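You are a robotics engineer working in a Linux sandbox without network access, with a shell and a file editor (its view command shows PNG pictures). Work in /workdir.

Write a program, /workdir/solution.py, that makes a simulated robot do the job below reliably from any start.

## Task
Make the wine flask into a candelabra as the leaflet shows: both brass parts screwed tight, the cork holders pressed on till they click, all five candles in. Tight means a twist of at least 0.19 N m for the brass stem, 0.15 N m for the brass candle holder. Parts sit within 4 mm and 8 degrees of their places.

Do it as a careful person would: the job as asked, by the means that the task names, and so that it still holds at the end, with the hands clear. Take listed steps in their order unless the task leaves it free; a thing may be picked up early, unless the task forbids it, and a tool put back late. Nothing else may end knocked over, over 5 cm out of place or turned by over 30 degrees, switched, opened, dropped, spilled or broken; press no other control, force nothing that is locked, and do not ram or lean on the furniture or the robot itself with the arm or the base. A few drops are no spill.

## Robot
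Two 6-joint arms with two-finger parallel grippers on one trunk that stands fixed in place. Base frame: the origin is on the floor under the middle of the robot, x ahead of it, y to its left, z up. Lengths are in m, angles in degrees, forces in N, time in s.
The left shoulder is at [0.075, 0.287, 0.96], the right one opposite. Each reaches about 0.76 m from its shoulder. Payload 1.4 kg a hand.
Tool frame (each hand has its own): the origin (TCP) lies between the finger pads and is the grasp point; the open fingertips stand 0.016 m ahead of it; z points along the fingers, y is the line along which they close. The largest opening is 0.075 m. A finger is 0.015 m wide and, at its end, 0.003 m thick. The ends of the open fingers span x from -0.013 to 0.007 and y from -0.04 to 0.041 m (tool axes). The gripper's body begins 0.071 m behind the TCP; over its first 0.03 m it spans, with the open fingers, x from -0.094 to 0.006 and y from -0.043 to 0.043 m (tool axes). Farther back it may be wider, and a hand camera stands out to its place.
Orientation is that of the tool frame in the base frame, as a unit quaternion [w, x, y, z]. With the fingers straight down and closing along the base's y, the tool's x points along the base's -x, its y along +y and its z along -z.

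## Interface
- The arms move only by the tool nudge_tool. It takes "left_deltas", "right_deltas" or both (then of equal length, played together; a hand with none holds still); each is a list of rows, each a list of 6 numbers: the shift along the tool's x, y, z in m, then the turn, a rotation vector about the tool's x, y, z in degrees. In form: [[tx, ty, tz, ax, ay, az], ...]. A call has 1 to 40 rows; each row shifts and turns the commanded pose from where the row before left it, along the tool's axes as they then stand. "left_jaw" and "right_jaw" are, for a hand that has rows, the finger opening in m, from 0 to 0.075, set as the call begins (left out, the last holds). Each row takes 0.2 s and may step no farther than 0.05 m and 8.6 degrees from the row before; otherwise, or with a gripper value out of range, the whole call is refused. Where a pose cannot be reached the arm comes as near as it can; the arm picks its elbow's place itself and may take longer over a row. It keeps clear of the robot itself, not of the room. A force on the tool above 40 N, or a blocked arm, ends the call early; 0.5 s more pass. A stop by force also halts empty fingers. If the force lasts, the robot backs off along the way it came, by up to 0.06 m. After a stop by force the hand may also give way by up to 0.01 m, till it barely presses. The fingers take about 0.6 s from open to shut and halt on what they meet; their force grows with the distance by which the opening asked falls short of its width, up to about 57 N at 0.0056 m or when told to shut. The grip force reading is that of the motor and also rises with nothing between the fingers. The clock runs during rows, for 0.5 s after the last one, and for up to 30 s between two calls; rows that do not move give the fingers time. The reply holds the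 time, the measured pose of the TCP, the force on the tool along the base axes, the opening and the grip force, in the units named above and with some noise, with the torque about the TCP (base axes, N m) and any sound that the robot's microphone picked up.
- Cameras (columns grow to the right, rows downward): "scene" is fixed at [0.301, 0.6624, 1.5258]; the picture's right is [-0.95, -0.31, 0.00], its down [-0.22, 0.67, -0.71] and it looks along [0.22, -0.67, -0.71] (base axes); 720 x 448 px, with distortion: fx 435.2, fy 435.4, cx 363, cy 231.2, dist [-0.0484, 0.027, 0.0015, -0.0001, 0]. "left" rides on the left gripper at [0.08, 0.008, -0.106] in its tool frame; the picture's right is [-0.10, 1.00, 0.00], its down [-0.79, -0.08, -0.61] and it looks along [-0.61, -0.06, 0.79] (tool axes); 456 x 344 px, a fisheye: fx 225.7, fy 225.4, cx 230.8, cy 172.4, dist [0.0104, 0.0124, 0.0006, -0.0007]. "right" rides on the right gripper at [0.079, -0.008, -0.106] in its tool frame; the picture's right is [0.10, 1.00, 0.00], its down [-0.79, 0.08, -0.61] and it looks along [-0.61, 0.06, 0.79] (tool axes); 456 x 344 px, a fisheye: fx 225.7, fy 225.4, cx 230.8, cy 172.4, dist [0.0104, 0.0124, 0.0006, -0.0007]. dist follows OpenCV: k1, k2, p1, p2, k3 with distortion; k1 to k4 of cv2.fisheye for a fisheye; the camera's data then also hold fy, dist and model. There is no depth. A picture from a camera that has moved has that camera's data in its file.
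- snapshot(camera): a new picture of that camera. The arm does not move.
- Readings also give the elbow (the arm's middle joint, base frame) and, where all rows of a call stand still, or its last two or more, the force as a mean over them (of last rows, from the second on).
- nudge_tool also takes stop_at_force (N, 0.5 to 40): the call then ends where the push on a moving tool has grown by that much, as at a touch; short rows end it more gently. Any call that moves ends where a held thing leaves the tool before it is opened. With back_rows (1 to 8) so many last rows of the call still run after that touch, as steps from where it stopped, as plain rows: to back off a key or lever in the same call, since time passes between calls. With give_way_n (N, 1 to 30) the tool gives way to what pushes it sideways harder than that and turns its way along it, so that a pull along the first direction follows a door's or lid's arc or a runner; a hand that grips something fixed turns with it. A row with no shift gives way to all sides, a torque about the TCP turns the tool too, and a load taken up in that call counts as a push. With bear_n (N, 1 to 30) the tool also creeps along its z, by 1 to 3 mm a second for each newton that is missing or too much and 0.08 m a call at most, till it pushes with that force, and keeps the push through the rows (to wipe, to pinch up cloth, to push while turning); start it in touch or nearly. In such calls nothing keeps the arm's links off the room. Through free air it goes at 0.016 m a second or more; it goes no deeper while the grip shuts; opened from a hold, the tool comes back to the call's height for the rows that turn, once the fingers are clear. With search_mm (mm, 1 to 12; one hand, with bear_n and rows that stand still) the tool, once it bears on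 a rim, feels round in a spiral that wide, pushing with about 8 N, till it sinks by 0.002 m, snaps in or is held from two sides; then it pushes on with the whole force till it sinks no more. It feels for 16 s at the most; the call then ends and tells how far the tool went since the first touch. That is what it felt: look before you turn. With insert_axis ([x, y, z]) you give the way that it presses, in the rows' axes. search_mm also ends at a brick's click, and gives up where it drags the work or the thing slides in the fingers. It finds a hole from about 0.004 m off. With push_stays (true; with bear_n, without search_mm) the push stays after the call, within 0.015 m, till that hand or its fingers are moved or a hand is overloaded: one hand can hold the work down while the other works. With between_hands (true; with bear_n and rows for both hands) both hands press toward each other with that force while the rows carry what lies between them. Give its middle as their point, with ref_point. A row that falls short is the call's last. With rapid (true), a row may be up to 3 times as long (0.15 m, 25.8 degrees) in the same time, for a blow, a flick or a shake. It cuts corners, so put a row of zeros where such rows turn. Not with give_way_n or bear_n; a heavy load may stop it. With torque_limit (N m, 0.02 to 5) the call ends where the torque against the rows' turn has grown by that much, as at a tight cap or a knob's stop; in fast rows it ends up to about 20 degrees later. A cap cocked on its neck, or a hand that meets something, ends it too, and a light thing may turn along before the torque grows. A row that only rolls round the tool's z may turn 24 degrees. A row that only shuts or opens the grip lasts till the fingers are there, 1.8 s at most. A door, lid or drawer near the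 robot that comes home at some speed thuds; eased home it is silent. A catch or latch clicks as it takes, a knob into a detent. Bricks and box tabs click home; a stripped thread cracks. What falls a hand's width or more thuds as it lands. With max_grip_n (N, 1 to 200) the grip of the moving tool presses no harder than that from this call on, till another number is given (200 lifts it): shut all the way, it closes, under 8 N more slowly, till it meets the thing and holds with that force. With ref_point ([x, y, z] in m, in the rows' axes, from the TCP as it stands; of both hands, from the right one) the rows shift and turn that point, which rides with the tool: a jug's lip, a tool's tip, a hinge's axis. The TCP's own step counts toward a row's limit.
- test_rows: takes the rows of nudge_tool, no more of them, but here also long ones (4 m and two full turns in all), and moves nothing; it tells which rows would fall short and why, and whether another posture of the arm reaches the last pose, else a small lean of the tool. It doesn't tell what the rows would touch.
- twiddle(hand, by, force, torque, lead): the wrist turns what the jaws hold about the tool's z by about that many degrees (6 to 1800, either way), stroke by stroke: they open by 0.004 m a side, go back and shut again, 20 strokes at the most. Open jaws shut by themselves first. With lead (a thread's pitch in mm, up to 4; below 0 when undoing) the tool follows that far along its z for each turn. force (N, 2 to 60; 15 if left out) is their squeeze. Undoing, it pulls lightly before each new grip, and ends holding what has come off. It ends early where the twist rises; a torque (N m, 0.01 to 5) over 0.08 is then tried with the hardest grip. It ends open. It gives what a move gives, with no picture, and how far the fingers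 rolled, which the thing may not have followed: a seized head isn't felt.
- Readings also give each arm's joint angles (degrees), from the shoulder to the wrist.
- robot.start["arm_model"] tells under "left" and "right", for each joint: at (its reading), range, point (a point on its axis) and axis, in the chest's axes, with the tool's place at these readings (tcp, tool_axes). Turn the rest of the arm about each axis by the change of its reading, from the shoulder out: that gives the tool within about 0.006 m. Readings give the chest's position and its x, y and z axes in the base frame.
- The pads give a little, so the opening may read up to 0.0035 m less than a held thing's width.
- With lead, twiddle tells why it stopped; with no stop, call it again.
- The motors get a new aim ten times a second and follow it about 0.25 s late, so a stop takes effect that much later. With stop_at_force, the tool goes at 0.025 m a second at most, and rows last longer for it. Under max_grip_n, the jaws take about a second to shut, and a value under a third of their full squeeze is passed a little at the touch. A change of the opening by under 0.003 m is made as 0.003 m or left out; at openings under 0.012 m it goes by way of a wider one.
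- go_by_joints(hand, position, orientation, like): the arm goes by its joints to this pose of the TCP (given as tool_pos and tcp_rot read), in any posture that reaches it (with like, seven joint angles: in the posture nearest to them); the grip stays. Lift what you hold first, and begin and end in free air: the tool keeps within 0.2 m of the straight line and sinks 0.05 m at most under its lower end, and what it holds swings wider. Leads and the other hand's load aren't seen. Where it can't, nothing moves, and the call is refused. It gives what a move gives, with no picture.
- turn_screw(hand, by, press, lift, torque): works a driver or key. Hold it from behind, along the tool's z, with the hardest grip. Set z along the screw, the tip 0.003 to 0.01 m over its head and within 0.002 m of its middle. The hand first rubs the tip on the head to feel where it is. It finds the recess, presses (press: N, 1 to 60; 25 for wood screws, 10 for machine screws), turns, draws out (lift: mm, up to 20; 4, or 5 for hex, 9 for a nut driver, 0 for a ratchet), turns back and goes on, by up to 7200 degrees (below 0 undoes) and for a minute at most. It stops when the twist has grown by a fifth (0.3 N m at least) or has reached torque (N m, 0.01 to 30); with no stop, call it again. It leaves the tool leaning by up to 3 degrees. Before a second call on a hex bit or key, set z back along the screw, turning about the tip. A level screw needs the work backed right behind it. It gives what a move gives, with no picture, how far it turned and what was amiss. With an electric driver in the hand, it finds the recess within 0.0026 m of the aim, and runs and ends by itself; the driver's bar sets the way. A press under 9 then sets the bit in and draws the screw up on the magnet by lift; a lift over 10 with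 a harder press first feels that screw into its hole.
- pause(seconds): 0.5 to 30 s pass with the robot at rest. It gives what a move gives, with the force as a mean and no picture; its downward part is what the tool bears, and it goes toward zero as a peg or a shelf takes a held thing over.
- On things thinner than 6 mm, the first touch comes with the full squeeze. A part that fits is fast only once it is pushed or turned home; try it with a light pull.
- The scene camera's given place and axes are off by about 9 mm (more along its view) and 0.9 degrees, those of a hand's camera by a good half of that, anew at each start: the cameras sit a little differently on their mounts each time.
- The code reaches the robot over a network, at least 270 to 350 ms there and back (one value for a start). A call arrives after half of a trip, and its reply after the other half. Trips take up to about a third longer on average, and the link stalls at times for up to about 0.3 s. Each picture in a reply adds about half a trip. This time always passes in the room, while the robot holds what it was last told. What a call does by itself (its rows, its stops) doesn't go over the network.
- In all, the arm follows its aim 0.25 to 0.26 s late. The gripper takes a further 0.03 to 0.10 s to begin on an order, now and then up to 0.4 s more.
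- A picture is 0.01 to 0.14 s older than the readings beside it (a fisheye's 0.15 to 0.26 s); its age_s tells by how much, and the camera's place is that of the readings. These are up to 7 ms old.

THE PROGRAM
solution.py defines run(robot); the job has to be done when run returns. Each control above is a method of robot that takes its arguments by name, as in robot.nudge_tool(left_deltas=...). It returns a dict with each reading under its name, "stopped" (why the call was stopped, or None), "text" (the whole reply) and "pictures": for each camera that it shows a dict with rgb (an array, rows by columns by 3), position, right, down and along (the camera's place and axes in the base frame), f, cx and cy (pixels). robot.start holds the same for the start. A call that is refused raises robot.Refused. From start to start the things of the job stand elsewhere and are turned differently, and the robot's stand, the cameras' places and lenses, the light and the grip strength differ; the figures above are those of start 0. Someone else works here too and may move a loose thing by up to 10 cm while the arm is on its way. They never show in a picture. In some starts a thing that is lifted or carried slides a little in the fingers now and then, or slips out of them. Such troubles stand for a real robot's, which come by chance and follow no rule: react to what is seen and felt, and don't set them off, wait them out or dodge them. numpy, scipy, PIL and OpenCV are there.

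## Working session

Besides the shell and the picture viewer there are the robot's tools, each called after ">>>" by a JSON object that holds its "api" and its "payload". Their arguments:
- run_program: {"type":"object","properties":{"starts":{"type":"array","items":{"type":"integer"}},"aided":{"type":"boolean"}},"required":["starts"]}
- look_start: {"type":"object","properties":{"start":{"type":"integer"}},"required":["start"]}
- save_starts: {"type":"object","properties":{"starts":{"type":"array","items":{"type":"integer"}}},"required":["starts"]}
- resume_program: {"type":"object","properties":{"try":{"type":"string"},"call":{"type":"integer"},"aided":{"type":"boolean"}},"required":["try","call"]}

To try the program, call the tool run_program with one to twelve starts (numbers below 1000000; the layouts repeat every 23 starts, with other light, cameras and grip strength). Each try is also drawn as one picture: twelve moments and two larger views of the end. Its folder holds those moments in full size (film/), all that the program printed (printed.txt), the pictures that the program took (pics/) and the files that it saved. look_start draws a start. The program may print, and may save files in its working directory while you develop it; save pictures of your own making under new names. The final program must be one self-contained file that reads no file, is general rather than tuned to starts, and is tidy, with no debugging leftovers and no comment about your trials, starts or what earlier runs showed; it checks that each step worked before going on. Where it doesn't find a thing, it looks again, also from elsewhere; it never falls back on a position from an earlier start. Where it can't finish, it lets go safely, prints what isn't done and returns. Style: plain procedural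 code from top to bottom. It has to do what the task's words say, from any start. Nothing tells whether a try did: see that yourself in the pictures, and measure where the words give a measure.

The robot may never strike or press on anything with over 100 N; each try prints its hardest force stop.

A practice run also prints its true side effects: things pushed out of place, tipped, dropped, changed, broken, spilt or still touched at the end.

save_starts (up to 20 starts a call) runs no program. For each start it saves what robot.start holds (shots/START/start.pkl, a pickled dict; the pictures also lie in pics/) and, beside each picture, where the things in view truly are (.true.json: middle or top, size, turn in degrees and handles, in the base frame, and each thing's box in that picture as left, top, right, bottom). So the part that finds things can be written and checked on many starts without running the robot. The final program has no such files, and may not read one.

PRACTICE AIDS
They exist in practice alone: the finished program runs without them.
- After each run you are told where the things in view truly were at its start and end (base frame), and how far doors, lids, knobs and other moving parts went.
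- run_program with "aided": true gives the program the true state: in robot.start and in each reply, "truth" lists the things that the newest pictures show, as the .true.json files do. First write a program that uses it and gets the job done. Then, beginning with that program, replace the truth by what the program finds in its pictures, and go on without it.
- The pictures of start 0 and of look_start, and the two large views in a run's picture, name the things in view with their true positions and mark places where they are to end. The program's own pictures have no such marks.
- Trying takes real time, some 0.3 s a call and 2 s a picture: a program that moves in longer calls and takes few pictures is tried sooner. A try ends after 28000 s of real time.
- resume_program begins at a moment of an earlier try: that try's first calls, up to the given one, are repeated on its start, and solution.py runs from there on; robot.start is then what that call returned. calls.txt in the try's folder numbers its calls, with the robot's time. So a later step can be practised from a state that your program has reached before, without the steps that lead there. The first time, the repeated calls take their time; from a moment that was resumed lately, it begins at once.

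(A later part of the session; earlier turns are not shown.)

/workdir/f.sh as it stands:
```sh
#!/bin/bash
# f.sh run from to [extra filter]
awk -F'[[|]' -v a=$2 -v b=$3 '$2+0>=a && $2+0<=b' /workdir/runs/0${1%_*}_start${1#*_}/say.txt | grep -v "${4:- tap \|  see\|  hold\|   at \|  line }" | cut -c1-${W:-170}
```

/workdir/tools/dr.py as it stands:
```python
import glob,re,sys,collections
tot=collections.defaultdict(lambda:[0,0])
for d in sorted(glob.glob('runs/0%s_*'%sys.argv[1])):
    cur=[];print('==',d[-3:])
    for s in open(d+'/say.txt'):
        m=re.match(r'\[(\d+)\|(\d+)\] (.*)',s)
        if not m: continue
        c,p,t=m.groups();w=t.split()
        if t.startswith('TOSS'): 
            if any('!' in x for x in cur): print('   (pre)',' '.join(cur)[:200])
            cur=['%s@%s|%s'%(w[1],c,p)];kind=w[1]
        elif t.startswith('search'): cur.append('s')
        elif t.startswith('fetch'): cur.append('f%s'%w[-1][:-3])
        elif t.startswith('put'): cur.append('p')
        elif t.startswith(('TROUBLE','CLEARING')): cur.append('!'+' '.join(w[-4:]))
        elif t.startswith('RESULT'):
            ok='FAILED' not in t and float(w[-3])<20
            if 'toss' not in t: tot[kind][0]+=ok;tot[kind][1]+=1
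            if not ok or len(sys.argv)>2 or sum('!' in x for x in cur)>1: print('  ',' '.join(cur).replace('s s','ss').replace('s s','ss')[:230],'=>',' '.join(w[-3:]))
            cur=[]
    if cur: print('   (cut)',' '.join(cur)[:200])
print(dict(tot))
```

>>> {"api": "run_program", "payload": {"starts": [207,208,209,210,211,212,213,214,215,216,217,218], "aided": true}}

```text
start 207: the program ran to its end; ended at 2955 s after 1081 calls; force stops 0; side effects: wc low on the floor; picture: runs/053_start207/film.png
truly, at the start (base frame, m): copper drip pan middle [0.374, -0.107, 0.745], turned -138.0 degrees; wooden bead middle [0.416, 0.035, 0.752], turned 34.0 degrees; dark arm middle [0.676, 0.232, 0.753], turned 75.0 degrees; pale arm middle [0.478, 0.315, 0.753], turned -13.0 degrees; tin drip dish middle [0.434, 0.115, 0.744], turned -112.0 degrees; red candle middle [0.588, -0.328, 0.787], turned -126.0 degrees; tin drip dish middle [0.565, 0.098, 0.744], turned -101.0 degrees; red candle middle [0.567, -0.357, 0.787], turned -126.0 degrees; tin drip dish middle [0.507, -0.015, 0.744], turned 17.0 degrees; red candle middle [0.545, -0.386, 0.787], turned -126.0 degrees; tin drip dish middle [0.522, 0.201, 0.744], turned 104.0 degrees; red candle middle [0.524, -0.415, 0.787], turned -126.0 degrees; tin drip dish middle [0.46, -0.09, 0.744], turned 11.0 degrees; white candle middle [0.503, -0.444, 0.787], turned -126.0 degrees; brass stem middle [0.401, -0.23, 0.758], turned -12.0 degrees; brass candle holder middle [0.571, 0.027, 0.754], turned -132.0 degrees
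truly, at the end (base frame, m): copper drip pan middle [0.587, -0.218, 0.745], turned -75.0 degrees; wooden bead middle [0.46, -0.329, 0.752], turned -26.0 degrees; dark arm middle [0.335, 0.051, 0.013], turned 148.0 degrees; pale arm middle [0.519, -0.029, 0.753], turned -91.0 degrees; tin drip dish middle [0.433, 0.115, 0.744], turned -113.0 degrees; red candle middle [0.588, -0.328, 0.787], turned -126.0 degrees; tin drip dish middle [0.565, 0.098, 0.744], turned -101.0 degrees; red candle middle [0.567, -0.357, 0.787], turned -126.0 degrees; tin drip dish middle [0.552, 0.311, 0.744], turned -119.0 degrees; red candle middle [0.487, -0.186, 0.783], turned 55.0 degrees; tin drip dish middle [0.522, 0.201, 0.744], turned 104.0 degrees; red candle middle [0.525, -0.415, 0.787], turned -126.0 degrees; tin drip dish middle [0.574, -0.515, 0.744], turned -37.0 degrees; white candle middle [0.443, -0.155, 0.747], turned -26.0 degrees; brass stem middle [0.757, 0.031, 0.753], turned 121.0 degrees; brass candle holder middle [0.411, -0.525, 0.754], turned 125.0 degrees
EXC ion.py", line 2425, in call
    raise KeyboardInterrupt('stopped from outside')
KeyboardInterrupt: stopped from outside

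calls 1081 steps left 1

start 208: the program ran to its end; ended at 2098 s after 869 calls; force stops 0; side effects: wc stem is still touched; picture: runs/053_start208/film.png
truly, at the start (base frame, m): copper drip pan middle [0.545, -0.048, 0.745], turned 90.0 degrees; wooden bead middle [0.461, 0.108, 0.752], turned 103.0 degrees; dark arm middle [0.305, 0.485, 0.753], turned 175.0 degrees; pale arm middle [0.382, 0.259, 0.753], turned 81.0 degrees; tin drip dish middle [0.283, 0.382, 0.744], turned -84.0 degrees; red candle middle [0.541, -0.267, 0.787], turned -78.0 degrees; tin drip dish middle [0.291, 0.193, 0.744], turned 93.0 degrees; red candle middle [0.548, -0.302, 0.787], turned -78.0 degrees; tin drip dish middle [0.225, 0.193, 0.744], turned -1.0 degrees; red candle middle [0.556, -0.337, 0.787], turned -78.0 degrees; tin drip dish middle [0.478, 0.183, 0.744], turned 167.0 degrees; red candle middle [0.563, -0.373, 0.787], turned -78.0 degrees; tin drip dish middle [0.232, 0.108, 0.744], turned -26.0 degrees; white candle middle [0.57, -0.408, 0.787], turned -78.0 degrees; brass stem middle [0.3, 0.065, 0.758], turned 109.0 degrees; brass candle holder middle [0.395, -0.478, 0.754], turned 169.0 degrees
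truly, at the end (base frame, m): copper drip pan middle [0.438, -0.284, 0.745], turned -24.0 degrees; wooden bead middle [0.461, 0.108, 0.752], turned 103.0 degrees; dark arm middle [0.391, -0.464, 0.753], turned -39.0 degrees; pale arm middle [0.447, 0.253, 0.753], turned -167.0 degrees; tin drip dish middle [0.283, 0.382, 0.744], turned -84.0 degrees; red candle middle [0.543, -0.265, 0.787], turned -79.0 degrees; tin drip dish middle [0.291, 0.193, 0.744], turned 93.0 degrees; red candle middle [0.549, -0.301, 0.787], turned -79.0 degrees; tin drip dish middle [0.225, 0.193, 0.744], turned -1.0 degrees; red candle middle [0.556, -0.336, 0.787], turned -79.0 degrees; tin drip dish middle [0.542, 0.423, 0.744], turned -147.0 degrees; red candle middle [0.562, -0.371, 0.787], turned -79.0 degrees; tin drip dish middle [0.232, 0.108, 0.744], turned -26.0 degrees; white candle middle [0.398, -0.175, 0.783], turned 55.0 degrees; brass stem middle [0.166, -0.203, 0.78], turned -125.0 degrees; brass candle holder middle [0.532, -0.169, 0.754], turned -179.0 degrees
The candelabra is complete.
calls 869 steps left 0

start 209: the program ran to its end; ended at 2316 s after 892 calls; force stops 0; side effects: wc dish4 on the floor; picture: runs/053_start209/film.png
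truly, at the start (base frame, m): copper drip pan middle [0.475, 0.193, 0.745], turned 46.0 degrees; wooden bead middle [0.379, 0.327, 0.752], turned -3.0 degrees; dark arm middle [0.615, 0.25, 0.753], turned 87.0 degrees; pale arm middle [0.55, 0.266, 0.753], turned -93.0 degrees; tin drip dish middle [0.616, -0.011, 0.744], turned -179.0 degrees; red candle middle [0.592, -0.226, 0.787], turned -108.0 degrees; tin drip dish middle [0.384, -0.004, 0.744], turned -141.0 degrees; red candle middle [0.581, -0.26, 0.787], turned -108.0 degrees; tin drip dish middle [0.365, 0.403, 0.744], turned 138.0 degrees; red candle middle [0.569, -0.294, 0.787], turned -108.0 degrees; tin drip dish middle [0.552, 0.409, 0.744], turned 108.0 degrees; red candle middle [0.558, -0.328, 0.787], turned -108.0 degrees; tin drip dish middle [0.483, 0.089, 0.744], turned -40.0 degrees; white candle middle [0.546, -0.362, 0.787], turned -108.0 degrees; brass stem middle [0.455, 0.344, 0.758], turned 83.0 degrees; cork candle holder middle [0.486, -0.432, 0.754], turned 129.0 degrees
truly, at the end (base frame, m): copper drip pan middle [0.453, 0.241, 0.745], turned 16.0 degrees; wooden bead middle [0.385, 0.141, 0.752], turned 121.0 degrees; dark arm middle [0.626, -0.012, 0.758], turned 92.0 degrees; pale arm middle [0.544, -0.527, 0.753], turned 154.0 degrees; tin drip dish middle [0.617, -0.009, 0.744], turned -177.0 degrees; red candle middle [0.592, -0.226, 0.787], turned -109.0 degrees; tin drip dish middle [0.39, -0.208, 0.744], turned 154.0 degrees; red candle middle [0.58, -0.26, 0.787], turned -109.0 degrees; tin drip dish middle [0.365, 0.403, 0.744], turned 138.0 degrees; red candle middle [0.569, -0.294, 0.787], turned -109.0 degrees; red candle middle [0.47, -0.161, 0.783],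 turned 124.0 degrees; tin drip dish middle [0.48, 0.089, 0.744], turned -42.0 degrees; white candle middle [0.546, -0.362, 0.787], turned -109.0 degrees; brass stem middle [0.456, 0.392, 0.758], turned 29.0 degrees; brass candle holder middle [0.53, -0.169, 0.754], turned 40.0 degrees; cork candle holder middle [0.486, -0.432, 0.754], turned 129.0 degrees
The candelabra is complete.
calls 892 steps left 0

start 210: the program ran to its end; ended at 2240 s after 866 calls; force stops 0; side effects: wc stem on the floor; picture: runs/053_start210/film.png
truly, at the start (base frame, m): copper drip pan middle [0.627, 0.11, 0.745], turned -133.0 degrees; wooden bead middle [0.314, 0.143, 0.752], turned 3.0 degrees; dark arm middle [0.429, 0.387, 0.753], turned -7.0 degrees; pale arm middle [0.426, 0.162, 0.753], turned 89.0 degrees; tin drip dish middle [0.358, 0.269, 0.744], turned 82.0 degrees; red candle middle [0.458, -0.242, 0.787], turned -73.0 degrees; tin drip dish middle [0.622, 0.396, 0.744], turned -29.0 degrees; red candle middle [0.469, -0.277, 0.787], turned -73.0 degrees; tin drip dish middle [0.287, 0.247, 0.744], turned 151.0 degrees; red candle middle [0.479, -0.311, 0.787], turned -73.0 degrees; tin drip dish middle [0.242, 0.338, 0.744], turned -126.0 degrees; red candle middle [0.49, -0.345, 0.787], turned -73.0 degrees; tin drip dish middle [0.317, 0.064, 0.744], turned 103.0 degrees; white candle middle [0.5, -0.38, 0.787], turned -73.0 degrees; brass stem middle [0.337, -0.231, 0.758], turned 70.0 degrees; brass candle holder middle [0.315, -0.074, 0.754], turned -104.0 degrees
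truly, at the end (base frame, m): copper drip pan middle [0.605, 0.308, 0.745], turned -63.0 degrees; wooden bead middle [0.314, 0.143, 0.752], turned 3.0 degrees; dark arm middle [0.409, 0.326, 0.753], turned 171.0 degrees; pale arm middle [0.573, -0.108, 0.753], turned 29.0 degrees; tin drip dish middle [0.358, 0.269, 0.744], turned 82.0 degrees; red candle middle [0.459, -0.242, 0.787], turned -73.0 degrees; tin drip dish middle [0.608, -0.463, 0.744], turned -154.0 degrees; red candle middle [0.465, -0.288, 0.768], turned 112.0 degrees; tin drip dish middle [0.287, 0.247, 0.744], turned 151.0 degrees; red candle middle [0.48, -0.311, 0.787], turned -73.0 degrees; tin drip dish middle [0.242, 0.338, 0.744], turned -126.0 degrees; red candle middle [0.49, -0.345, 0.787], turned -73.0 degrees; tin drip dish middle [0.673, 0.272, 0.744], turned 114.0 degrees; white candle middle [0.501, -0.38, 0.787], turned -73.0 degrees; brass stem middle [0.377, -0.139, 0.018], turned 26.0 degrees; brass candle holder middle [0.57, 0.201, 0.754], turned 50.0 degrees
The candelabra is complete.
calls 866 steps left 0

start 211: the program ran to its end; ended at 2910 s after 1085 calls; force stops 0; side effects: none; picture: runs/053_start211/film.png
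truly, at the start (base frame, m): copper drip pan middle [0.243, -0.053, 0.745], turned -60.0 degrees; wooden bead middle [0.516, 0.137, 0.752], turned 57.0 degrees; dark arm middle [0.438, 0.359, 0.753], turned -174.0 degrees; pale arm middle [0.427, 0.177, 0.753], turned -90.0 degrees; tin drip dish middle [0.344, 0.241, 0.744], turned -113.0 degrees; red candle middle [0.564, -0.317, 0.787], turned -109.0 degrees; tin drip dish middle [0.301, 0.065, 0.744], turned 125.0 degrees; red candle middle [0.552, -0.351, 0.787], turned -109.0 degrees; tin drip dish middle [0.281, 0.162, 0.744], turned -100.0 degrees; red candle middle [0.54, -0.385, 0.787], turned -109.0 degrees; tin drip dish middle [0.377, 0.125, 0.744], turned -179.0 degrees; red candle middle [0.529, -0.419, 0.787], turned -109.0 degrees; tin drip dish middle [0.261, 0.341, 0.744], turned -96.0 degrees; white candle middle [0.517, -0.453, 0.787], turned -109.0 degrees; brass stem middle [0.551, -0.201, 0.758], turned 54.0 degrees; brass candle holder middle [0.406, -0.267, 0.754], turned -50.0 degrees
truly, at the end (base frame, m): copper drip pan middle [0.421, 0.351, 0.745], turned 122.0 degrees; wooden bead middle [0.525, 0.117, 0.752], turned -144.0 degrees; dark arm middle [0.53, 0.339, 0.749], turned 132.0 degrees; pale arm middle [0.287, -0.096, 0.749], turned 98.0 degrees; tin drip dish middle [0.344, 0.241, 0.744], turned -113.0 degrees; red candle middle [0.564, -0.317, 0.787], turned -109.0 degrees; tin drip dish middle [0.548, 0.277, 0.744], turned -165.0 degrees; red candle middle [0.552, -0.351, 0.787], turned -109.0 degrees; tin drip dish middle [0.281, 0.162, 0.744], turned -100.0 degrees; red candle middle [0.54, -0.385, 0.787], turned -109.0 degrees; tin drip dish middle [0.377, 0.125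, 0.744], turned -179.0 degrees; red candle middle [0.529, -0.419, 0.787], turned -109.0 degrees; tin drip dish middle [0.261, 0.341, 0.744], turned -96.0 degrees; white candle middle [0.517, -0.453, 0.787], turned -109.0 degrees; brass stem middle [0.432, -0.365, 0.753], turned -138.0 degrees; brass candle holder middle [0.361, -0.222, 0.753], turned -52.0 degrees
solution.py:1021: RuntimeWarning: divide by zero encountered in log
  tones = np.log(cv2.remap(picture['tone'], np.float32(project(picture, eye, rings)), None, cv2.INTER_LINEAR).mean(2))
EXC ion.py", line 2425, in call
    raise KeyboardInterrupt('stopped from outside')
KeyboardInterrupt: stopped from outside

calls 1085 steps left 1

start 212: the program ran to its end; ended at 2508 s after 980 calls; force stops 0; side effects: none; picture: runs/053_start212/film.png
truly, at the start (base frame, m): copper drip pan middle [0.353, 0.166, 0.745], turned -1.0 degrees; wooden bead middle [0.273, 0.033, 0.752], turned 114.0 degrees; dark arm middle [0.493, 0.103, 0.753], turned 96.0 degrees; pale arm middle [0.43, 0.111, 0.753], turned 96.0 degrees; tin drip dish middle [0.343, 0.066, 0.744], turned 25.0 degrees; red candle middle [0.445, -0.383, 0.787], turned -102.0 degrees; tin drip dish middle [0.342, 0.254, 0.744], turned -74.0 degrees; red candle middle [0.437, -0.419, 0.787], turned -102.0 degrees; tin drip dish middle [0.362, -0.039, 0.744], turned 49.0 degrees; red candle middle [0.43, -0.454, 0.787], turned -102.0 degrees; tin drip dish middle [0.261, -0.092, 0.744], turned 130.0 degrees; red candle middle [0.422, -0.489, 0.787], turned -102.0 degrees; tin drip dish middle [0.24, 0.156, 0.744], turned -168.0 degrees; white candle middle [0.414, -0.524, 0.787], turned -102.0 degrees; brass stem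 middle [0.223, 0.245, 0.758], turned -105.0 degrees; brass candle holder middle [0.332, -0.461, 0.754], turned -108.0 degrees
truly, at the end (base frame, m): copper drip pan middle [0.475, 0.278, 0.745], turned -105.0 degrees; wooden bead middle [0.54, 0.325, 0.752], turned 96.0 degrees; dark arm middle [0.441, 0.128, 0.753], turned 144.0 degrees; pale arm middle [0.484, -0.254, 0.753], turned 15.0 degrees; tin drip dish middle [0.386, 0.337, 0.744], turned 100.0 degrees; red candle middle [0.445, -0.383, 0.787], turned -102.0 degrees; tin drip dish middle [0.342, 0.254, 0.744], turned -74.0 degrees; red candle middle [0.437, -0.419, 0.787], turned -102.0 degrees; tin drip dish middle [0.573, -0.297, 0.744], turned 27.0 degrees; red candle middle [0.43, -0.454, 0.787], turned -102.0 degrees; tin drip dish middle [0.595, -0.51, 0.744], turned -6.0 degrees; red candle middle [0.422, -0.489, 0.787], turned -102.0 degrees; tin drip dish middle [0.24, 0.156, 0.744], turned -168.0 degrees; white candle middle [0.414, -0.524, 0.787], turned -102.0 degrees; brass stem middle [0.311, -0.223, 0.758], turned 68.0 degrees; brass candle holder middle [0.579, -0.421, 0.754], turned 74.0 degrees
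The candelabra is complete.
calls 980 steps left 0

start 213: the program ran to its end; ended at 2148 s after 860 calls; force stops 0; side effects: none; picture: runs/053_start213/film.png
truly, at the start (base frame, m): copper drip pan middle [0.672, -0.015, 0.745], turned -143.0 degrees; wooden bead middle [0.617, 0.164, 0.752], turned 39.0 degrees; dark arm middle [0.672, 0.178, 0.753], turned 85.0 degrees; pale arm middle [0.538, 0.084, 0.753], turned -74.0 degrees; tin drip dish middle [0.354, 0.014, 0.744], turned -45.0 degrees; red candle middle [0.583, -0.329, 0.787], turned -120.0 degrees; tin drip dish middle [0.4, 0.138, 0.744], turned -43.0 degrees; red candle middle [0.566, -0.36, 0.787], turned -120.0 degrees; tin drip dish middle [0.341, 0.329, 0.744], turned 105.0 degrees; red candle middle [0.548, -0.391, 0.787], turned -120.0 degrees; tin drip dish middle [0.445, 0.013, 0.744], turned 130.0 degrees; red candle middle [0.53, -0.422, 0.787], turned -120.0 degrees; tin drip dish middle [0.431, 0.249, 0.744], turned -73.0 degrees; white candle middle [0.512, -0.454, 0.787], turned -120.0 degrees; brass stem middle [0.398, -0.099, 0.758], turned 52.0 degrees; brass candle holder middle [0.634, -0.571, 0.754], turned -69.0 degrees
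truly, at the end (base frame, m): 
The candelabra is complete.
calls 860 steps left 0

start 214: the program ran to its end; ended at 2799 s after 1027 calls; force stops 0; side effects: none; picture: runs/053_start214/film.png
truly, at the start (base frame, m): copper drip pan middle [0.536, -0.083, 0.745], turned 103.0 degrees; wooden bead middle [0.486, -0.207, 0.752], turned 15.0 degrees; dark arm middle [0.564, 0.226, 0.753], turned -103.0 degrees; pale arm middle [0.323, 0.379, 0.753], turned 32.0 degrees; tin drip dish middle [0.323, 0.131, 0.744], turned 59.0 degrees; red candle middle [0.468, -0.279, 0.787], turned -127.0 degrees; tin drip dish middle [0.371, 0.226, 0.744], turned -52.0 degrees; red candle middle [0.446, -0.308, 0.787], turned -127.0 degrees; tin drip dish middle [0.274, 0.26, 0.744], turned -167.0 degrees; red candle middle [0.424, -0.337, 0.787], turned -127.0 degrees; tin drip dish middle [0.309, 0.046, 0.744], turned 125.0 degrees; red candle middle [0.403, -0.366, 0.787], turned -127.0 degrees; tin drip dish middle [0.235, 0.025, 0.744], turned 89.0 degrees; white candle middle [0.381, -0.394, 0.787], turned -127.0 degrees; brass stem middle [0.431, 0.035, 0.758], turned 114.0 degrees; brass candle holder middle [0.583, -0.226, 0.754], turned -171.0 degrees
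truly, at the end (base frame, m): copper drip pan middle [0.581, 0.381, 0.745], turned -66.0 degrees; wooden bead middle [0.311, -0.252, 0.752], turned 134.0 degrees; dark arm middle [0.515, 0.205, 0.749], turned -97.0 degrees; pale arm middle [0.286, 0.024, 0.753], turned -70.0 degrees; tin drip dish middle [0.323, 0.131, 0.744], turned 59.0 degrees; red candle middle [0.468, -0.278, 0.787], turned -126.0 degrees; tin drip dish middle [0.371, 0.226, 0.744], turned -52.0 degrees; red candle middle [0.447, -0.308, 0.787], turned -126.0 degrees; tin drip dish middle [0.274, 0.26, 0.744], turned -167.0 degrees; red candle middle [0.426, -0.337, 0.787], turned -126.0 degrees; tin drip dish middle [0.475, -0.456, 0.744], turned 124.0 degrees; red candle middle [0.404, -0.365, 0.787], turned -126.0 degrees; tin drip dish middle [0.537, -0.424, 0.744], turned -177.0 degrees; white candle middle [0.305, -0.362, 0.747], turned -41.0 degrees; brass stem middle [0.439, -0.509, 0.753], turned 48.0 degrees; brass candle holder middle [0.576, -0.247, 0.753], turned -7.0 degrees
The candelabra is complete.
calls 1027 steps left 0

start 215: the program ran to its end; ended at 1861 s after 768 calls; force stops 0; side effects: none; picture: runs/053_start215/film.png
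truly, at the start (base frame, m): copper drip pan middle [0.637, 0.025, 0.745], turned 1.0 degrees; wooden bead middle [0.306, 0.152, 0.752], turned 98.0 degrees; dark arm middle [0.42, 0.469, 0.753], turned -6.0 degrees; pale arm middle [0.557, 0.321, 0.753], turned -21.0 degrees; tin drip dish middle [0.402, 0.084, 0.744], turned 89.0 degrees; red candle middle [0.552, -0.302, 0.787], turned -130.0 degrees; tin drip dish middle [0.378, 0.216, 0.744], turned -8.0 degrees; red candle middle [0.529, -0.33, 0.787], turned -130.0 degrees; tin drip dish middle [0.371, 0.402, 0.744], turned -113.0 degrees; red candle middle [0.506, -0.357, 0.787], turned -130.0 degrees; tin drip dish middle [0.517, 0.195, 0.744], turned -81.0 degrees; red candle middle [0.483, -0.385, 0.787], turned -130.0 degrees; tin drip dish middle [0.377, 0.291, 0.744], turned -54.0 degrees; white candle middle [0.46, -0.412, 0.787], turned -130.0 degrees; brass stem middle [0.396, -0.02, 0.758], turned -48.0 degrees; brass candle holder middle [0.479, -0.164, 0.754], turned -65.0 degrees
truly, at the end (base frame, m): copper drip pan middle [0.602, -0.508, 0.745], turned -61.0 degrees; wooden bead middle [0.306, 0.152, 0.752], turned 98.0 degrees; dark arm middle [0.53, 0.36, 0.753], turned 13.0 degrees; pale arm middle [0.551, 0.251, 0.753], turned 0.0 degrees; tin drip dish middle [0.402, 0.084, 0.744], turned 89.0 degrees; red candle middle [0.552, -0.302, 0.787], turned -130.0 degrees; tin drip dish middle [0.378, 0.216, 0.744], turned -8.0 degrees; red candle middle [0.529, -0.33, 0.787], turned -130.0 degrees; tin drip dish middle [0.371, 0.402, 0.744], turned -113.0 degrees; red candle middle [0.506, -0.357, 0.787], turned -130.0 degrees; tin drip dish middle [0.551, -0.135, 0.744], turned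 -167.0 degrees; red candle middle [0.483, -0.385, 0.787], turned -130.0 degrees; tin drip dish middle [0.377, 0.291, 0.744], turned -54.0 degrees; white candle middle [0.371, -0.348, 0.747], turned -29.0 degrees; brass stem middle [0.494, -0.207, 0.752], turned -44.0 degrees; brass candle holder middle [0.445, -0.526, 0.753], turned 144.0 degrees
The candelabra is complete.
calls 768 steps left 0

start 216: the program ran to its end; ended at 2685 s after 1009 calls; force stops 0; side effects: none; picture: runs/053_start216/film.png
truly, at the start (base frame, m): copper drip pan middle [0.457, 0.039, 0.745], turned -87.0 degrees; wooden bead middle [0.334, -0.048, 0.752], turned -40.0 degrees; dark arm middle [0.605, 0.222, 0.753], turned -93.0 degrees; pale arm middle [0.673, 0.126, 0.753], turned -95.0 degrees; tin drip dish middle [0.397, -0.13, 0.744], turned -41.0 degrees; red candle middle [0.633, -0.35, 0.787], turned -94.0 degrees; tin drip dish middle [0.345, 0.263, 0.744], turned -141.0 degrees; red candle middle [0.631, -0.386, 0.787], turned -94.0 degrees; tin drip dish middle [0.482, 0.322, 0.744], turned 84.0 degrees; red candle middle [0.628, -0.421, 0.787], turned -94.0 degrees; tin drip dish middle [0.327, 0.143, 0.744], turned -110.0 degrees; red candle middle [0.625, -0.457, 0.787], turned -94.0 degrees; tin drip dish middle [0.502, 0.118, 0.744], turned 79.0 degrees; white candle middle [0.623, -0.493, 0.787], turned -94.0 degrees; brass stem middle [0.453, 0.217, 0.758], turned -33.0 degrees; brass candle holder middle [0.465, -0.224, 0.754], turned 99.0 degrees
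truly, at the end (base frame, m): copper drip pan middle [0.544, -0.327, 0.745], turned 137.0 degrees; wooden bead middle [0.364, -0.325, 0.752], turned -106.0 degrees; dark arm middle [0.536, -0.037, 0.749], turned -43.0 degrees; pale arm middle [0.566, 0.311, 0.753], turned 47.0 degrees; tin drip dish middle [0.397, -0.13, 0.744], turned -41.0 degrees; red candle middle [0.535, 0.382, 0.783], turned 27.0 degrees; tin drip dish middle [0.345, 0.263, 0.744], turned -141.0 degrees; red candle middle [0.63, -0.385, 0.787], turned -95.0 degrees; tin drip dish middle [0.473, 0.308, 0.744], turned 84.0 degrees; red candle middle [0.627, -0.421, 0.787], turned -95.0 degrees; tin drip dish middle [0.327, 0.143, 0.744], turned -110.0 degrees; red candle middle [0.62, -0.452, 0.788], turned -103.0 degrees; white candle middle [0.897, -0.915, 0.749], turned -72.0 degrees; brass stem middle [0.593, 0.219, 0.753], turned 58.0 degrees; brass candle holder middle [0.524, -0.211, 0.753], turned 119.0 degrees; cork candle holder middle [0.381, 0.344, 0.754], turned -136.0 degrees
The candelabra is complete.
calls 1009 steps left 0

start 217: the program ran to its end; ended at 2501 s after 969 calls; force stops 0; side effects: none; picture: runs/053_start217/film.png
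truly, at the start (base frame, m): copper drip pan middle [0.293, -0.165, 0.745], turned -85.0 degrees; wooden bead middle [0.468, 0.296, 0.752], turned 123.0 degrees; dark arm middle [0.532, 0.154, 0.753], turned 106.0 degrees; pale arm middle [0.415, 0.287, 0.753], turned 96.0 degrees; tin drip dish middle [0.453, 0.119, 0.744], turned 165.0 degrees; red candle middle [0.503, -0.284, 0.787], turned -96.0 degrees; tin drip dish middle [0.373, 0.128, 0.744], turned 32.0 degrees; red candle middle [0.499, -0.32, 0.787], turned -96.0 degrees; tin drip dish middle [0.258, 0.266, 0.744], turned 111.0 degrees; red candle middle [0.496, -0.355, 0.787], turned -96.0 degrees; tin drip dish middle [0.346, 0.202, 0.744], turned 160.0 degrees; red candle middle [0.492, -0.391, 0.787], turned -96.0 degrees; tin drip dish middle [0.295, -0.015, 0.744], turned -89.0 degrees; white candle middle [0.488, -0.427, 0.787], turned -96.0 degrees; brass stem middle [0.608, -0.17, 0.758], turned 151.0 degrees; brass candle holder middle [0.518, -0.211, 0.754], turned 162.0 degrees
truly, at the end (base frame, m): copper drip pan middle [0.405, -0.256, 0.745], turned -164.0 degrees; wooden bead middle [0.412, 0.301, 0.752], turned 66.0 degrees; dark arm middle [0.599, 0.141, 0.749], turned 67.0 degrees; pale arm middle [0.295, 0.006, 0.753], turned 90.0 degrees; tin drip dish middle [0.453, 0.119, 0.744], turned 165.0 degrees; red candle middle [0.503, -0.284, 0.787], turned -96.0 degrees; tin drip dish middle [0.373, 0.128, 0.744], turned 31.0 degrees; red candle middle [0.499, -0.32, 0.787], turned -96.0 degrees; tin drip dish middle [0.258, 0.266, 0.744], turned 111.0 degrees; red candle middle [0.495, -0.355, 0.787], turned -96.0 degrees; tin drip dish middle [0.345, 0.204, 0.744], turned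 160.0 degrees; red candle middle [0.491, -0.391, 0.787], turned -96.0 degrees; white candle middle [0.577, -0.253, 0.747], turned -70.0 degrees; brass stem middle [0.534, 0.365, 0.758], turned 65.0 degrees; brass candle holder middle [0.437, -0.517, 0.753], turned 62.0 degrees; cork candle holder middle [0.369, -0.346, 0.754], turned -84.0 degrees
The candelabra is complete.
calls 969 steps left 0

start 218: the program ran to its end; ended at 2741 s after 1082 calls; force stops 0; side effects: none; picture: runs/053_start218/film.png
truly, at the start (base frame, m): copper drip pan middle [0.439, -0.258, 0.745], turned 86.0 degrees; wooden bead middle [0.329, -0.083, 0.752], turned 129.0 degrees; dark arm middle [0.562, 0.278, 0.753], turned -92.0 degrees; pale arm middle [0.486, 0.318, 0.753], turned 81.0 degrees; tin drip dish middle [0.279, 0.022, 0.744], turned -106.0 degrees; red candle middle [0.517, -0.375, 0.787], turned -77.0 degrees; red candle middle [0.525, -0.41, 0.787], turned -77.0 degrees; tin drip dish middle [0.391, 0.167, 0.744], turned -21.0 degrees; red candle middle [0.533, -0.445, 0.787], turned -77.0 degrees; tin drip dish middle [0.368, 0.298, 0.744], turned -49.0 degrees; red candle middle [0.541, -0.481, 0.787], turned -77.0 degrees; tin drip dish middle [0.357, -0.021, 0.744], turned 171.0 degrees; white candle middle [0.549, -0.516, 0.787], turned -77.0 degrees; brass stem middle [0.342, -0.18, 0.758], turned 144.0 degrees; brass candle holder middle [0.548, -0.211, 0.754], turned -117.0 degrees; cork candle holder middle [0.63, -0.287, 0.754], turned 118.0 degrees
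truly, at the end (base frame, m): 
The candelabra is complete.
calls 1082 steps left 0
```

```bash
cd /workdir; python3 tools/dr.py 53; ./py tools/fc.py 53
```

```text
== 207
   dish@278|72 !cannot be got at !cannot be got at !cannot be got at !cannot be got at !cannot be got at f26 !not where it wass f35 => 1 8.88 7
   holder@607|142 s !cannot be got at !cannot be got at !cannot be got at !cannot be got at !cannot be got at f20 p f5 !the other way round f50 p !where it was put => FAILED regain ('holder',)
   (pre) f39 !not where it was f45 p f35
   dark@817|187 ssss !cannot be got at f31 !not where it wassssssssssssssss !dark arm was found => FAILED regain ('dark',)
   (cut) stem@1018|233 !cannot be got at !cannot be got at !cannot be got at !cannot be got at !cannot be got at
== 208
   (pre) p f30 !now the measured one f30
   stem@722|176 sssssssssssssss !brassstem was found => FAILED regain ('stem',)
   (cut) p
== 209
   (pre) s f35 p f35 !not where it was s f35 p f30 p f40
   bead@294|73 f40 p f11 => 180 3.04 1
   dark@501|127 !cannot be got at !cannot be got at !cannot be got at !cannot be got at !cannot be got at !cannot be got at !cannot be got at => FAILED regain ('dark',)
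   dish@608|145 ssss f48 !not where it wassssssssssssssss !drip dish was found => FAILED regain ('dish',)
   (cut) p
== 210
   red@245|64 sssssssssssssss !red candle was found => FAILED regain ('red',)
   dish@339|85 s f50 => 179 16.61 1
   stem@404|101 sssssssssssssss !brassstem was found => FAILED regain ('stem',)
   (pre) p f40 !not where it was s f45
   (pre) p f40 !not where it was s f45
   (cut) p
== 211
   bead@133|35 ss f0 p f11 => 180 11.13 1
   (pre) p f35 !not where it was f35
   dark@458|116 s f50 !the other way round f45 !the other way round f35 !the other way round f30 !the other way round f40 !the other way round f15 !the other way round f40 !the other way round => FAILED regain ('dark',)
   pan@715|169 !cannot be got at !cannot be got at f49 => 2 9.81 3
   (cut) pale@892|210 s f5 !the other way round f53 !not where it was f38 !the other way round f5 !the other way round f47 !not where it was f19 p f45 !now the measured one s f33 p
== 212
   (pre) p f20 p !where it was put s f17
   pan@475|122 f45 !the other way round f39 => 179 3.59 2
   cork@557|141 ss !cannot be got at !cannot be got at !cannot be got at !cannot be got at !cannot be got at !cannot be got at !cannot be got at => FAILED regain ('cork',)
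   holder@779|191 f33 p f35 => 177 5.55 1
   (cut) p
== 213
   (pre) p !where it was put f40
   dark@720|177 !cannot be got at !cannot be got at !cannot be got at !cannot be got at !cannot be got at !cannot be got at !cannot be got at => FAILED regain ('dark',)
   dish@825|195 sssssssssssssss !drip dish was found => FAILED regain ('dish',)
== 214
   dark@230|63 f47 !the other way round f15 !the other way round f44 !the other way round f1 !the other way round f49 !the other way round f1 !the other way round f49 !the other way round => FAILED regain ('dark',)
   dish@601|147 s f11 !not where it wass f50 !not where it was f18 !dish was not caught f15 !not where it was f40 p f1 !not where it was f22 !not where it wass f45 p f5 !not where it was => FAILED regain ('dish',)
   (cut) p
== 215
   (pre) s s s f25 !not where it was f15 p f30 p f6 p f14
   white@449|117 f70 !not where it was !cannot be got at f35 p f10 !the other way round f27 => 1 7.27 4
   holder@713|177 s f20 => 178 9.45 1
   (cut) p
== 216
   (pre) f40 !not where it was f40 p f35 p f30 p f25 p f45
   red@170|45 s f10 !the other way round f35 !the other way round f20 !the other way round f46 p f45 => 1 9.16 4
   dark@343|84 s f40 !the other way round !cannot be got at !cannot be got at !cannot be got at !cannot be got at f38 !the other way round f40 !the other way round => FAILED regain ('dark',)
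   pan@734|176 f50 p !where it was put s f50 !the other way round f35 => 0 7.39 3
   dish@849|204 f50 !the other way round f45 => 178 7.08 2
   white@926|222 sssssssssssssss !white candle was found => FAILED regain ('white',)
== 217
   dish@135|35 sssssssssss f45 !not where it wassssssssssssssss !drip dish was found => FAILED regain ('dish',)
   (pre) f35 !now the measured one f30
   dark@323|76 s !cannot be got at !cannot be got at !cannot be got at !cannot be got at !cannot be got at !cannot be got at !cannot be got at => FAILED regain ('dark',)
   pan@431|95 s f50 p f30 !now the measured one s f50 !the other way round f35 => 0 9.04 3
   bead@772|175 f0 => 179 9.87 1
   white@833|190 f35 p f35 p f35 p f35 p f40 p !bring the white candle => FAILED regain ('white',)
== 218
   (pre) p f40 !not where it was f30
   dish@243|60 s f37 !not where it wass f22 !not where it wass f41 !not where it was f39 !the other way round f18 !not where it wass f4 p f20 !not where it wass f35 p f35 => 178 4.84 7
   white@588|141 f30 !not where it was f33 !the other way round f12 => 1 6.12 3
   pale@814|194 sss f11 p f40 !not where it wass f40 p !where it was put s f25 !the other way round f25 !the other way round f25 p f40 => 0 6.09 5
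   bead@1029|247 s f40 => 180 6.86 1
   (cut) p
{'pale': [11, 11], 'dish': [5, 12], 'pan': [11, 12], 'red': [3, 4], 'holder': [9, 12], 'dark': [5, 12], 'white': [6, 8], 'stem': [9, 11], 'cork': [5, 6], 'bead': [2, 6]}
53_213 dish 195 no truth
```

View /workdir/v/a.png

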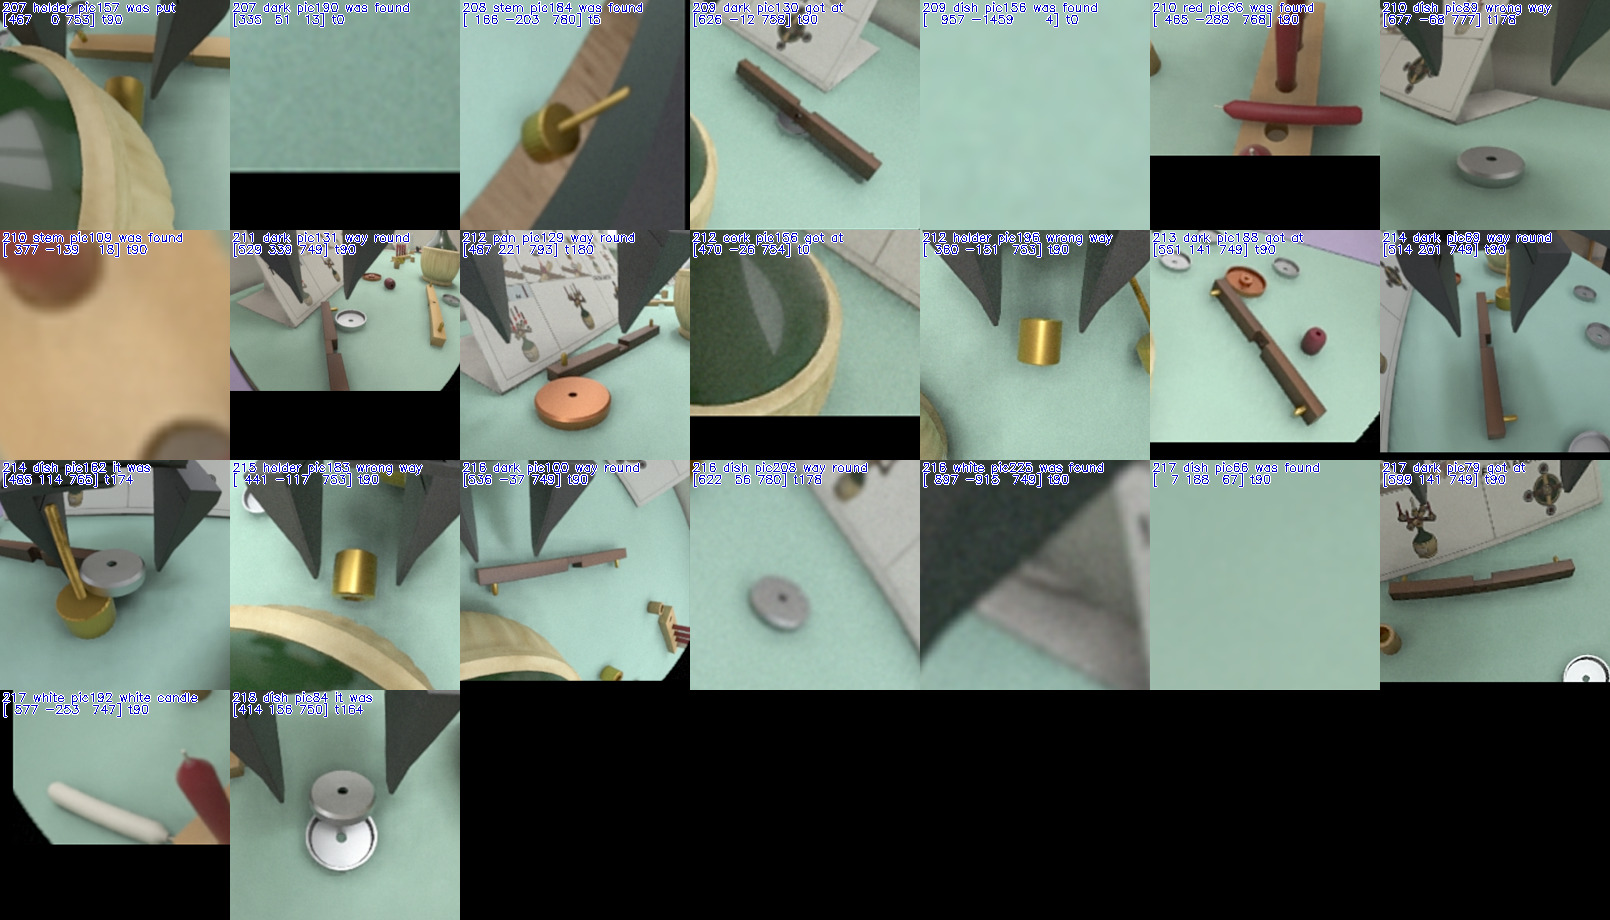

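```bash
cd /workdir && ./f.sh 53_211 458 560 " tap \|watch\|  at " | head -20; ./f.sh 53_214 230 300 " tap \|watch\|  at " | head -12; for x in "53_210 339 380" "53_212 475 530" "53_216 849 900" "53_216 734 830" "53_217 431 540"; do echo $x; ./f.sh $x " tap \|watch\|  at \|hold\|TEXT" | cut -c1-90; done
```

```text
[458|116] TOSS dark [485. 298. 868.] 53.32
[465|116] STEP regain dark
[467|117]   ENDS cork [ 488. -317.  754.] 0.01 487.00 0.04 False
[471|118]   ENDS cork [ 488. -317.  754.] 0.01 209.00 0.00 False
[473|118] search ['dark'] [475. 335. 740.]
[475|119]   ENDS dish [549. 289. 745.] 0.00 348.00 0.05 False
[475|119]   ENDS cork [ 547. -104.  754.] 0.00 551.00 0.00 False
[475|119]   ENDS dark [530. 351. 749.] 90.00 335.00 0.02 False
[477|119] shift dark 24.75 50
[477|119] fetch dark left [530. 351. 749.] pitch 50.00
[481|120]   ENDS dark [529. 351. 749.] 90.00 191.00 -0.13 True
[481|120] TROUBLE the dark arm lies the other way round 
[489|121]   ENDS dark [539. 360. 749.] 90.00 531.00 0.07 False
[489|121]   ENDS dish [549. 289. 745.] 0.00 505.00 0.14 False
[489|121]   ENDS cork [ 489. -317.  754.] 0.01 464.00 0.08 False
[489|121]   ENDS cork [ 547. -104.  754.] 0.00 407.00 0.13 False
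[493|122]   ENDS cork [ 488. -317.  754.] 0.01 214.00 0.17 False
[493|122]   ENDS cork [ 547. -104.  754.] 0.00 379.00 0.09 False
[495|122] shift dark 119.05 90
[495|122] fetch dark left [539. 360. 749.] pitch 45.00
[230|63] TOSS dark [525. 159. 869.] 64.66
[237|63] STEP regain dark
[239|64]   ENDS dark [517. 202. 750.] 86.88 411.00 0.03 False
[245|65] shift dark 22.05 50
[245|65] fetch dark left [517. 202. 750.] pitch 47.00
[249|66]   ENDS dark [518. 204. 749.] 88.83 210.00 -0.08 True
[249|66] TROUBLE the dark arm lies the other way round 
[257|67]   ENDS dark [530. 201. 749.] 91.17 399.00 0.02 False
[263|68] shift dark 56.35 90
[263|68] fetch dark left [530. 201. 749.] pitch 15.00
[267|69]   ENDS dark [530. 201. 749.] 90.88 205.00 -0.11 True
[267|69] TROUBLE the dark arm lies the other way round 
53_210 339 380
[339|85] TOSS dish [535.  24. 976.] 68.88
[346|85] STEP regain dish
[352|87]   ENDS cork [ 385. -449.  752.] 90.00 284.00 0.00 False
[354|87] search ['dish'] [545.  -5. 740.]
[356|88]   ENDS dish [670. -74. 744.] 0.00 319.00 0.01 False
[358|88] bring dish 3.85
[358|88] fetch dish right [670. -74. 744.] pitch 50.00
[362|89]   ENDS dish [669. -75. 744.] 0.00 162.00 0.09 False
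[364|90]   ENDS dish [669. -75. 744.] 0.00 147.00 0.05 False
[370|91]   got 42.50 [-0.8 -0.7 -0.5]
[375|93] RESULT dish tin drip dish 179 16.61 1
[379|94] put dish [ 590. -470.  740.]
53_212 475 530
[475|122] TOSS pan [ 429.   73. 1051.] 47.94
[482|122] STEP regain pan
[484|123]   ENDS pan [492. 218. 745.] 179.49 463.00 0.10 False
[490|124] shift pan 25.80 90
[490|124] fetch pan left [492. 218. 745.] pitch 45.00
[494|125]   ENDS pan [492. 218. 745.] 178.38 151.00 0.00 False
[496|126]   ENDS pan [492. 219. 745.] 178.43 140.00 -0.04 True
[496|126] TROUBLE the copper pan lies the other way round 
[511|128] bring pan 4.31
[511|128] fetch pan left [492. 219. 746.] pitch 39.00
[515|129]   ENDS pan [491. 220. 746.] 1.58 164.00 0.05 False
[517|130]   ENDS pan [491. 220. 746.] 1.58 146.00 0.02 False
[520|131]   got 55.00 [-0.  -0.2  0.1]
[525|133] RESULT pan copper drip pan 179 3.59 2
[529|134] put pan [475. 275. 740.]
53_216 849 900
[849|204] TOSS dish [464. 148. 943.] 52.53
[856|204] STEP regain dish
[858|205]   ENDS pale [565. 320. 753.] 0.00 531.00 0.17 False
[858|205]   ENDS dark [538. -30. 749.] 89.98 335.00 0.00 False
[858|205]   ENDS dish [626.  62. 744.] 180.00 414.00 0.03 False
[858|205]   ENDS pan [278. 258. 769.] 97.38 403.00 0.02 False
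[864|206] shift dish 25.75 90
[864|206] fetch dish right [626.  62. 744.] pitch 50.00
[868|207]   ENDS dish [625.  61. 744.] 180.00 152.00 -0.04 True
[868|207] TROUBLE the drip dish lies the other way round 
[876|208]   ENDS dark [537. -29. 749.] 89.98 312.00 0.04 False
[876|208]   ENDS dish [626.  61. 745.] 0.00 396.00 -0.05 False
[882|209] bring dish 4.03
[882|209] fetch dish left [626.  61. 745.] pitch 45.00
[886|210]   ENDS dish [626.  63. 744.] 0.00 157.00 -0.03 False
[888|211]   ENDS dish [626.  63. 744.] 0.00 143.00 0.03 False
[892|212]   got 42.70 [-0.5  0.1  0.8]
[897|214] RESULT dish tin drip dish 178 7.08 2
53_216 734 830
[734|176] TOSS pan [ 508. -253.  893.] 48.50
[741|176] STEP regain pan
[743|177]   ENDS pale [565. 320. 753.] 0.00 512.00 0.26 False
[743|177]   ENDS dark [546. -20. 749.] 90.02 340.00 0.00 False
[743|177]   ENDS red [533. 391. 782.] 0.00 549.00 0.24 False
[743|177]   ENDS pan [ 534. -277.  745.] 180.00 414.00 0.12 False
[749|178] shift pan 23.59 24
[749|178] fetch pan right [ 534. -277.  745.] pitch 50.00
[753|179]   ENDS pan [ 534. -278.  745.] 180.00 150.00 0.03 False
[755|180]   ENDS pan [ 534. -278.  745.] 180.00 140.00 -0.02 False
[758|181]   got 55.20 [ 0.7 -0.3  1.8]
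[760|182] put pan [ 491. -400.  769.]
[770|185] TROUBLE the copper pan is not where it was put 
[778|186]   ENDS dark [546. -20. 749.] 90.02 368.00 -0.06 True
[784|187] search ['pan'] [ 490. -400.  740.]
[786|188]   ENDS pan [ 493. -371.  745.] 180.00 222.00 0.03 False
[788|188] shift pan 20.99 12
[788|188] fetch pan right [ 493. -371.  745.] pitch 50.00
[792|189]   ENDS pan [ 493. -371.  745.] 180.00 150.00 -0.11 True
[792|189] TROUBLE the copper pan lies the other way round 
[800|190]   ENDS dark [537. -30. 749.] 89.98 331.00 -0.01 False
[806|191] bring pan 5.25
[806|191] fetch pan right [ 493. -371.  745.] pitch 35.00
[810|192]   ENDS pan [ 493. -371.  745.] 0.00 169.00 0.11 False
[812|193]   ENDS pan [ 492. -371.  745.] 0.00 150.00 0.11 False
[815|194]   got 56.30 [-0.3  0.   0.4]
[820|196] RESULT pan copper drip pan 0 7.39 3
[824|197] put pan [ 550. -320.  740.]
53_217 431 540
[431|95] TOSS pan [ 338. -145.  948.] 55.04
[438|95] STEP regain pan
[440|96]   ENDS dark [591. 152. 749.] 90.00 461.00 0.00 False
[446|97] search ['pan'] [ 425. -185.  740.]
[448|98]   ENDS pan [ 418. -180.  745.] 180.00 214.00 0.12 False
[450|98] shift pan 24.43 18
[450|98] fetch pan right [ 418. -180.  745.] pitch 50.00
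[454|99]   ENDS pan [ 418. -180.  745.] 180.00 144.00 -0.03 False
[456|100]   ENDS pan [ 418. -180.  745.] 180.00 136.00 0.02 False
[461|101]   got 55.10 [-0.9  0.1  0.6]
[463|102] put pan [ 316. -523.  769.]
[474|105] bring pan 5.31
[474|105] fetch pan right [ 312. -508.  769.] pitch 30.00
[479|106]   ENDS pan [ 313. -507.  769.] 90.00 182.00 -0.01 False
[481|107]   ENDS pan [ 313. -507.  769.] 90.00 150.00 0.03 False
[488|108]   got 56.00 [ 0.1  0.4 -0.9]
[493|109] TROUBLE the right arm was stopped: stopped in row 10 (right hand): the held thin
[507|111] search ['pan'] [ 400. -390.  740.]
[509|112]   ENDS pan [ 371. -442.  745.] 180.00 214.00 0.05 False
[511|112] shift pan 21.45 19
[511|112] fetch pan right [ 371. -442.  745.] pitch 50.00
[515|113]   ENDS pan [ 371. -442.  745.] 180.00 146.00 -0.10 True
[515|113] TROUBLE the copper pan lies the other way round 
[523|114]   ENDS pan [ 371. -441.  745.] 0.00 547.00 0.05 False
[523|114]   ENDS dark [592. 152. 749.] 90.00 413.00 0.12 False
[529|115] bring pan 2.50
[529|115] fetch pan right [ 371. -441.  745.] pitch 35.00
[533|116]   ENDS pan [ 371. -442.  745.] 0.00 163.00 0.12 False
[535|117]   ENDS pan [ 371. -442.  745.] 0.01 145.00 0.12 False
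[538|118]   got 56.80 [-1.7  0.8 -1.2]
```

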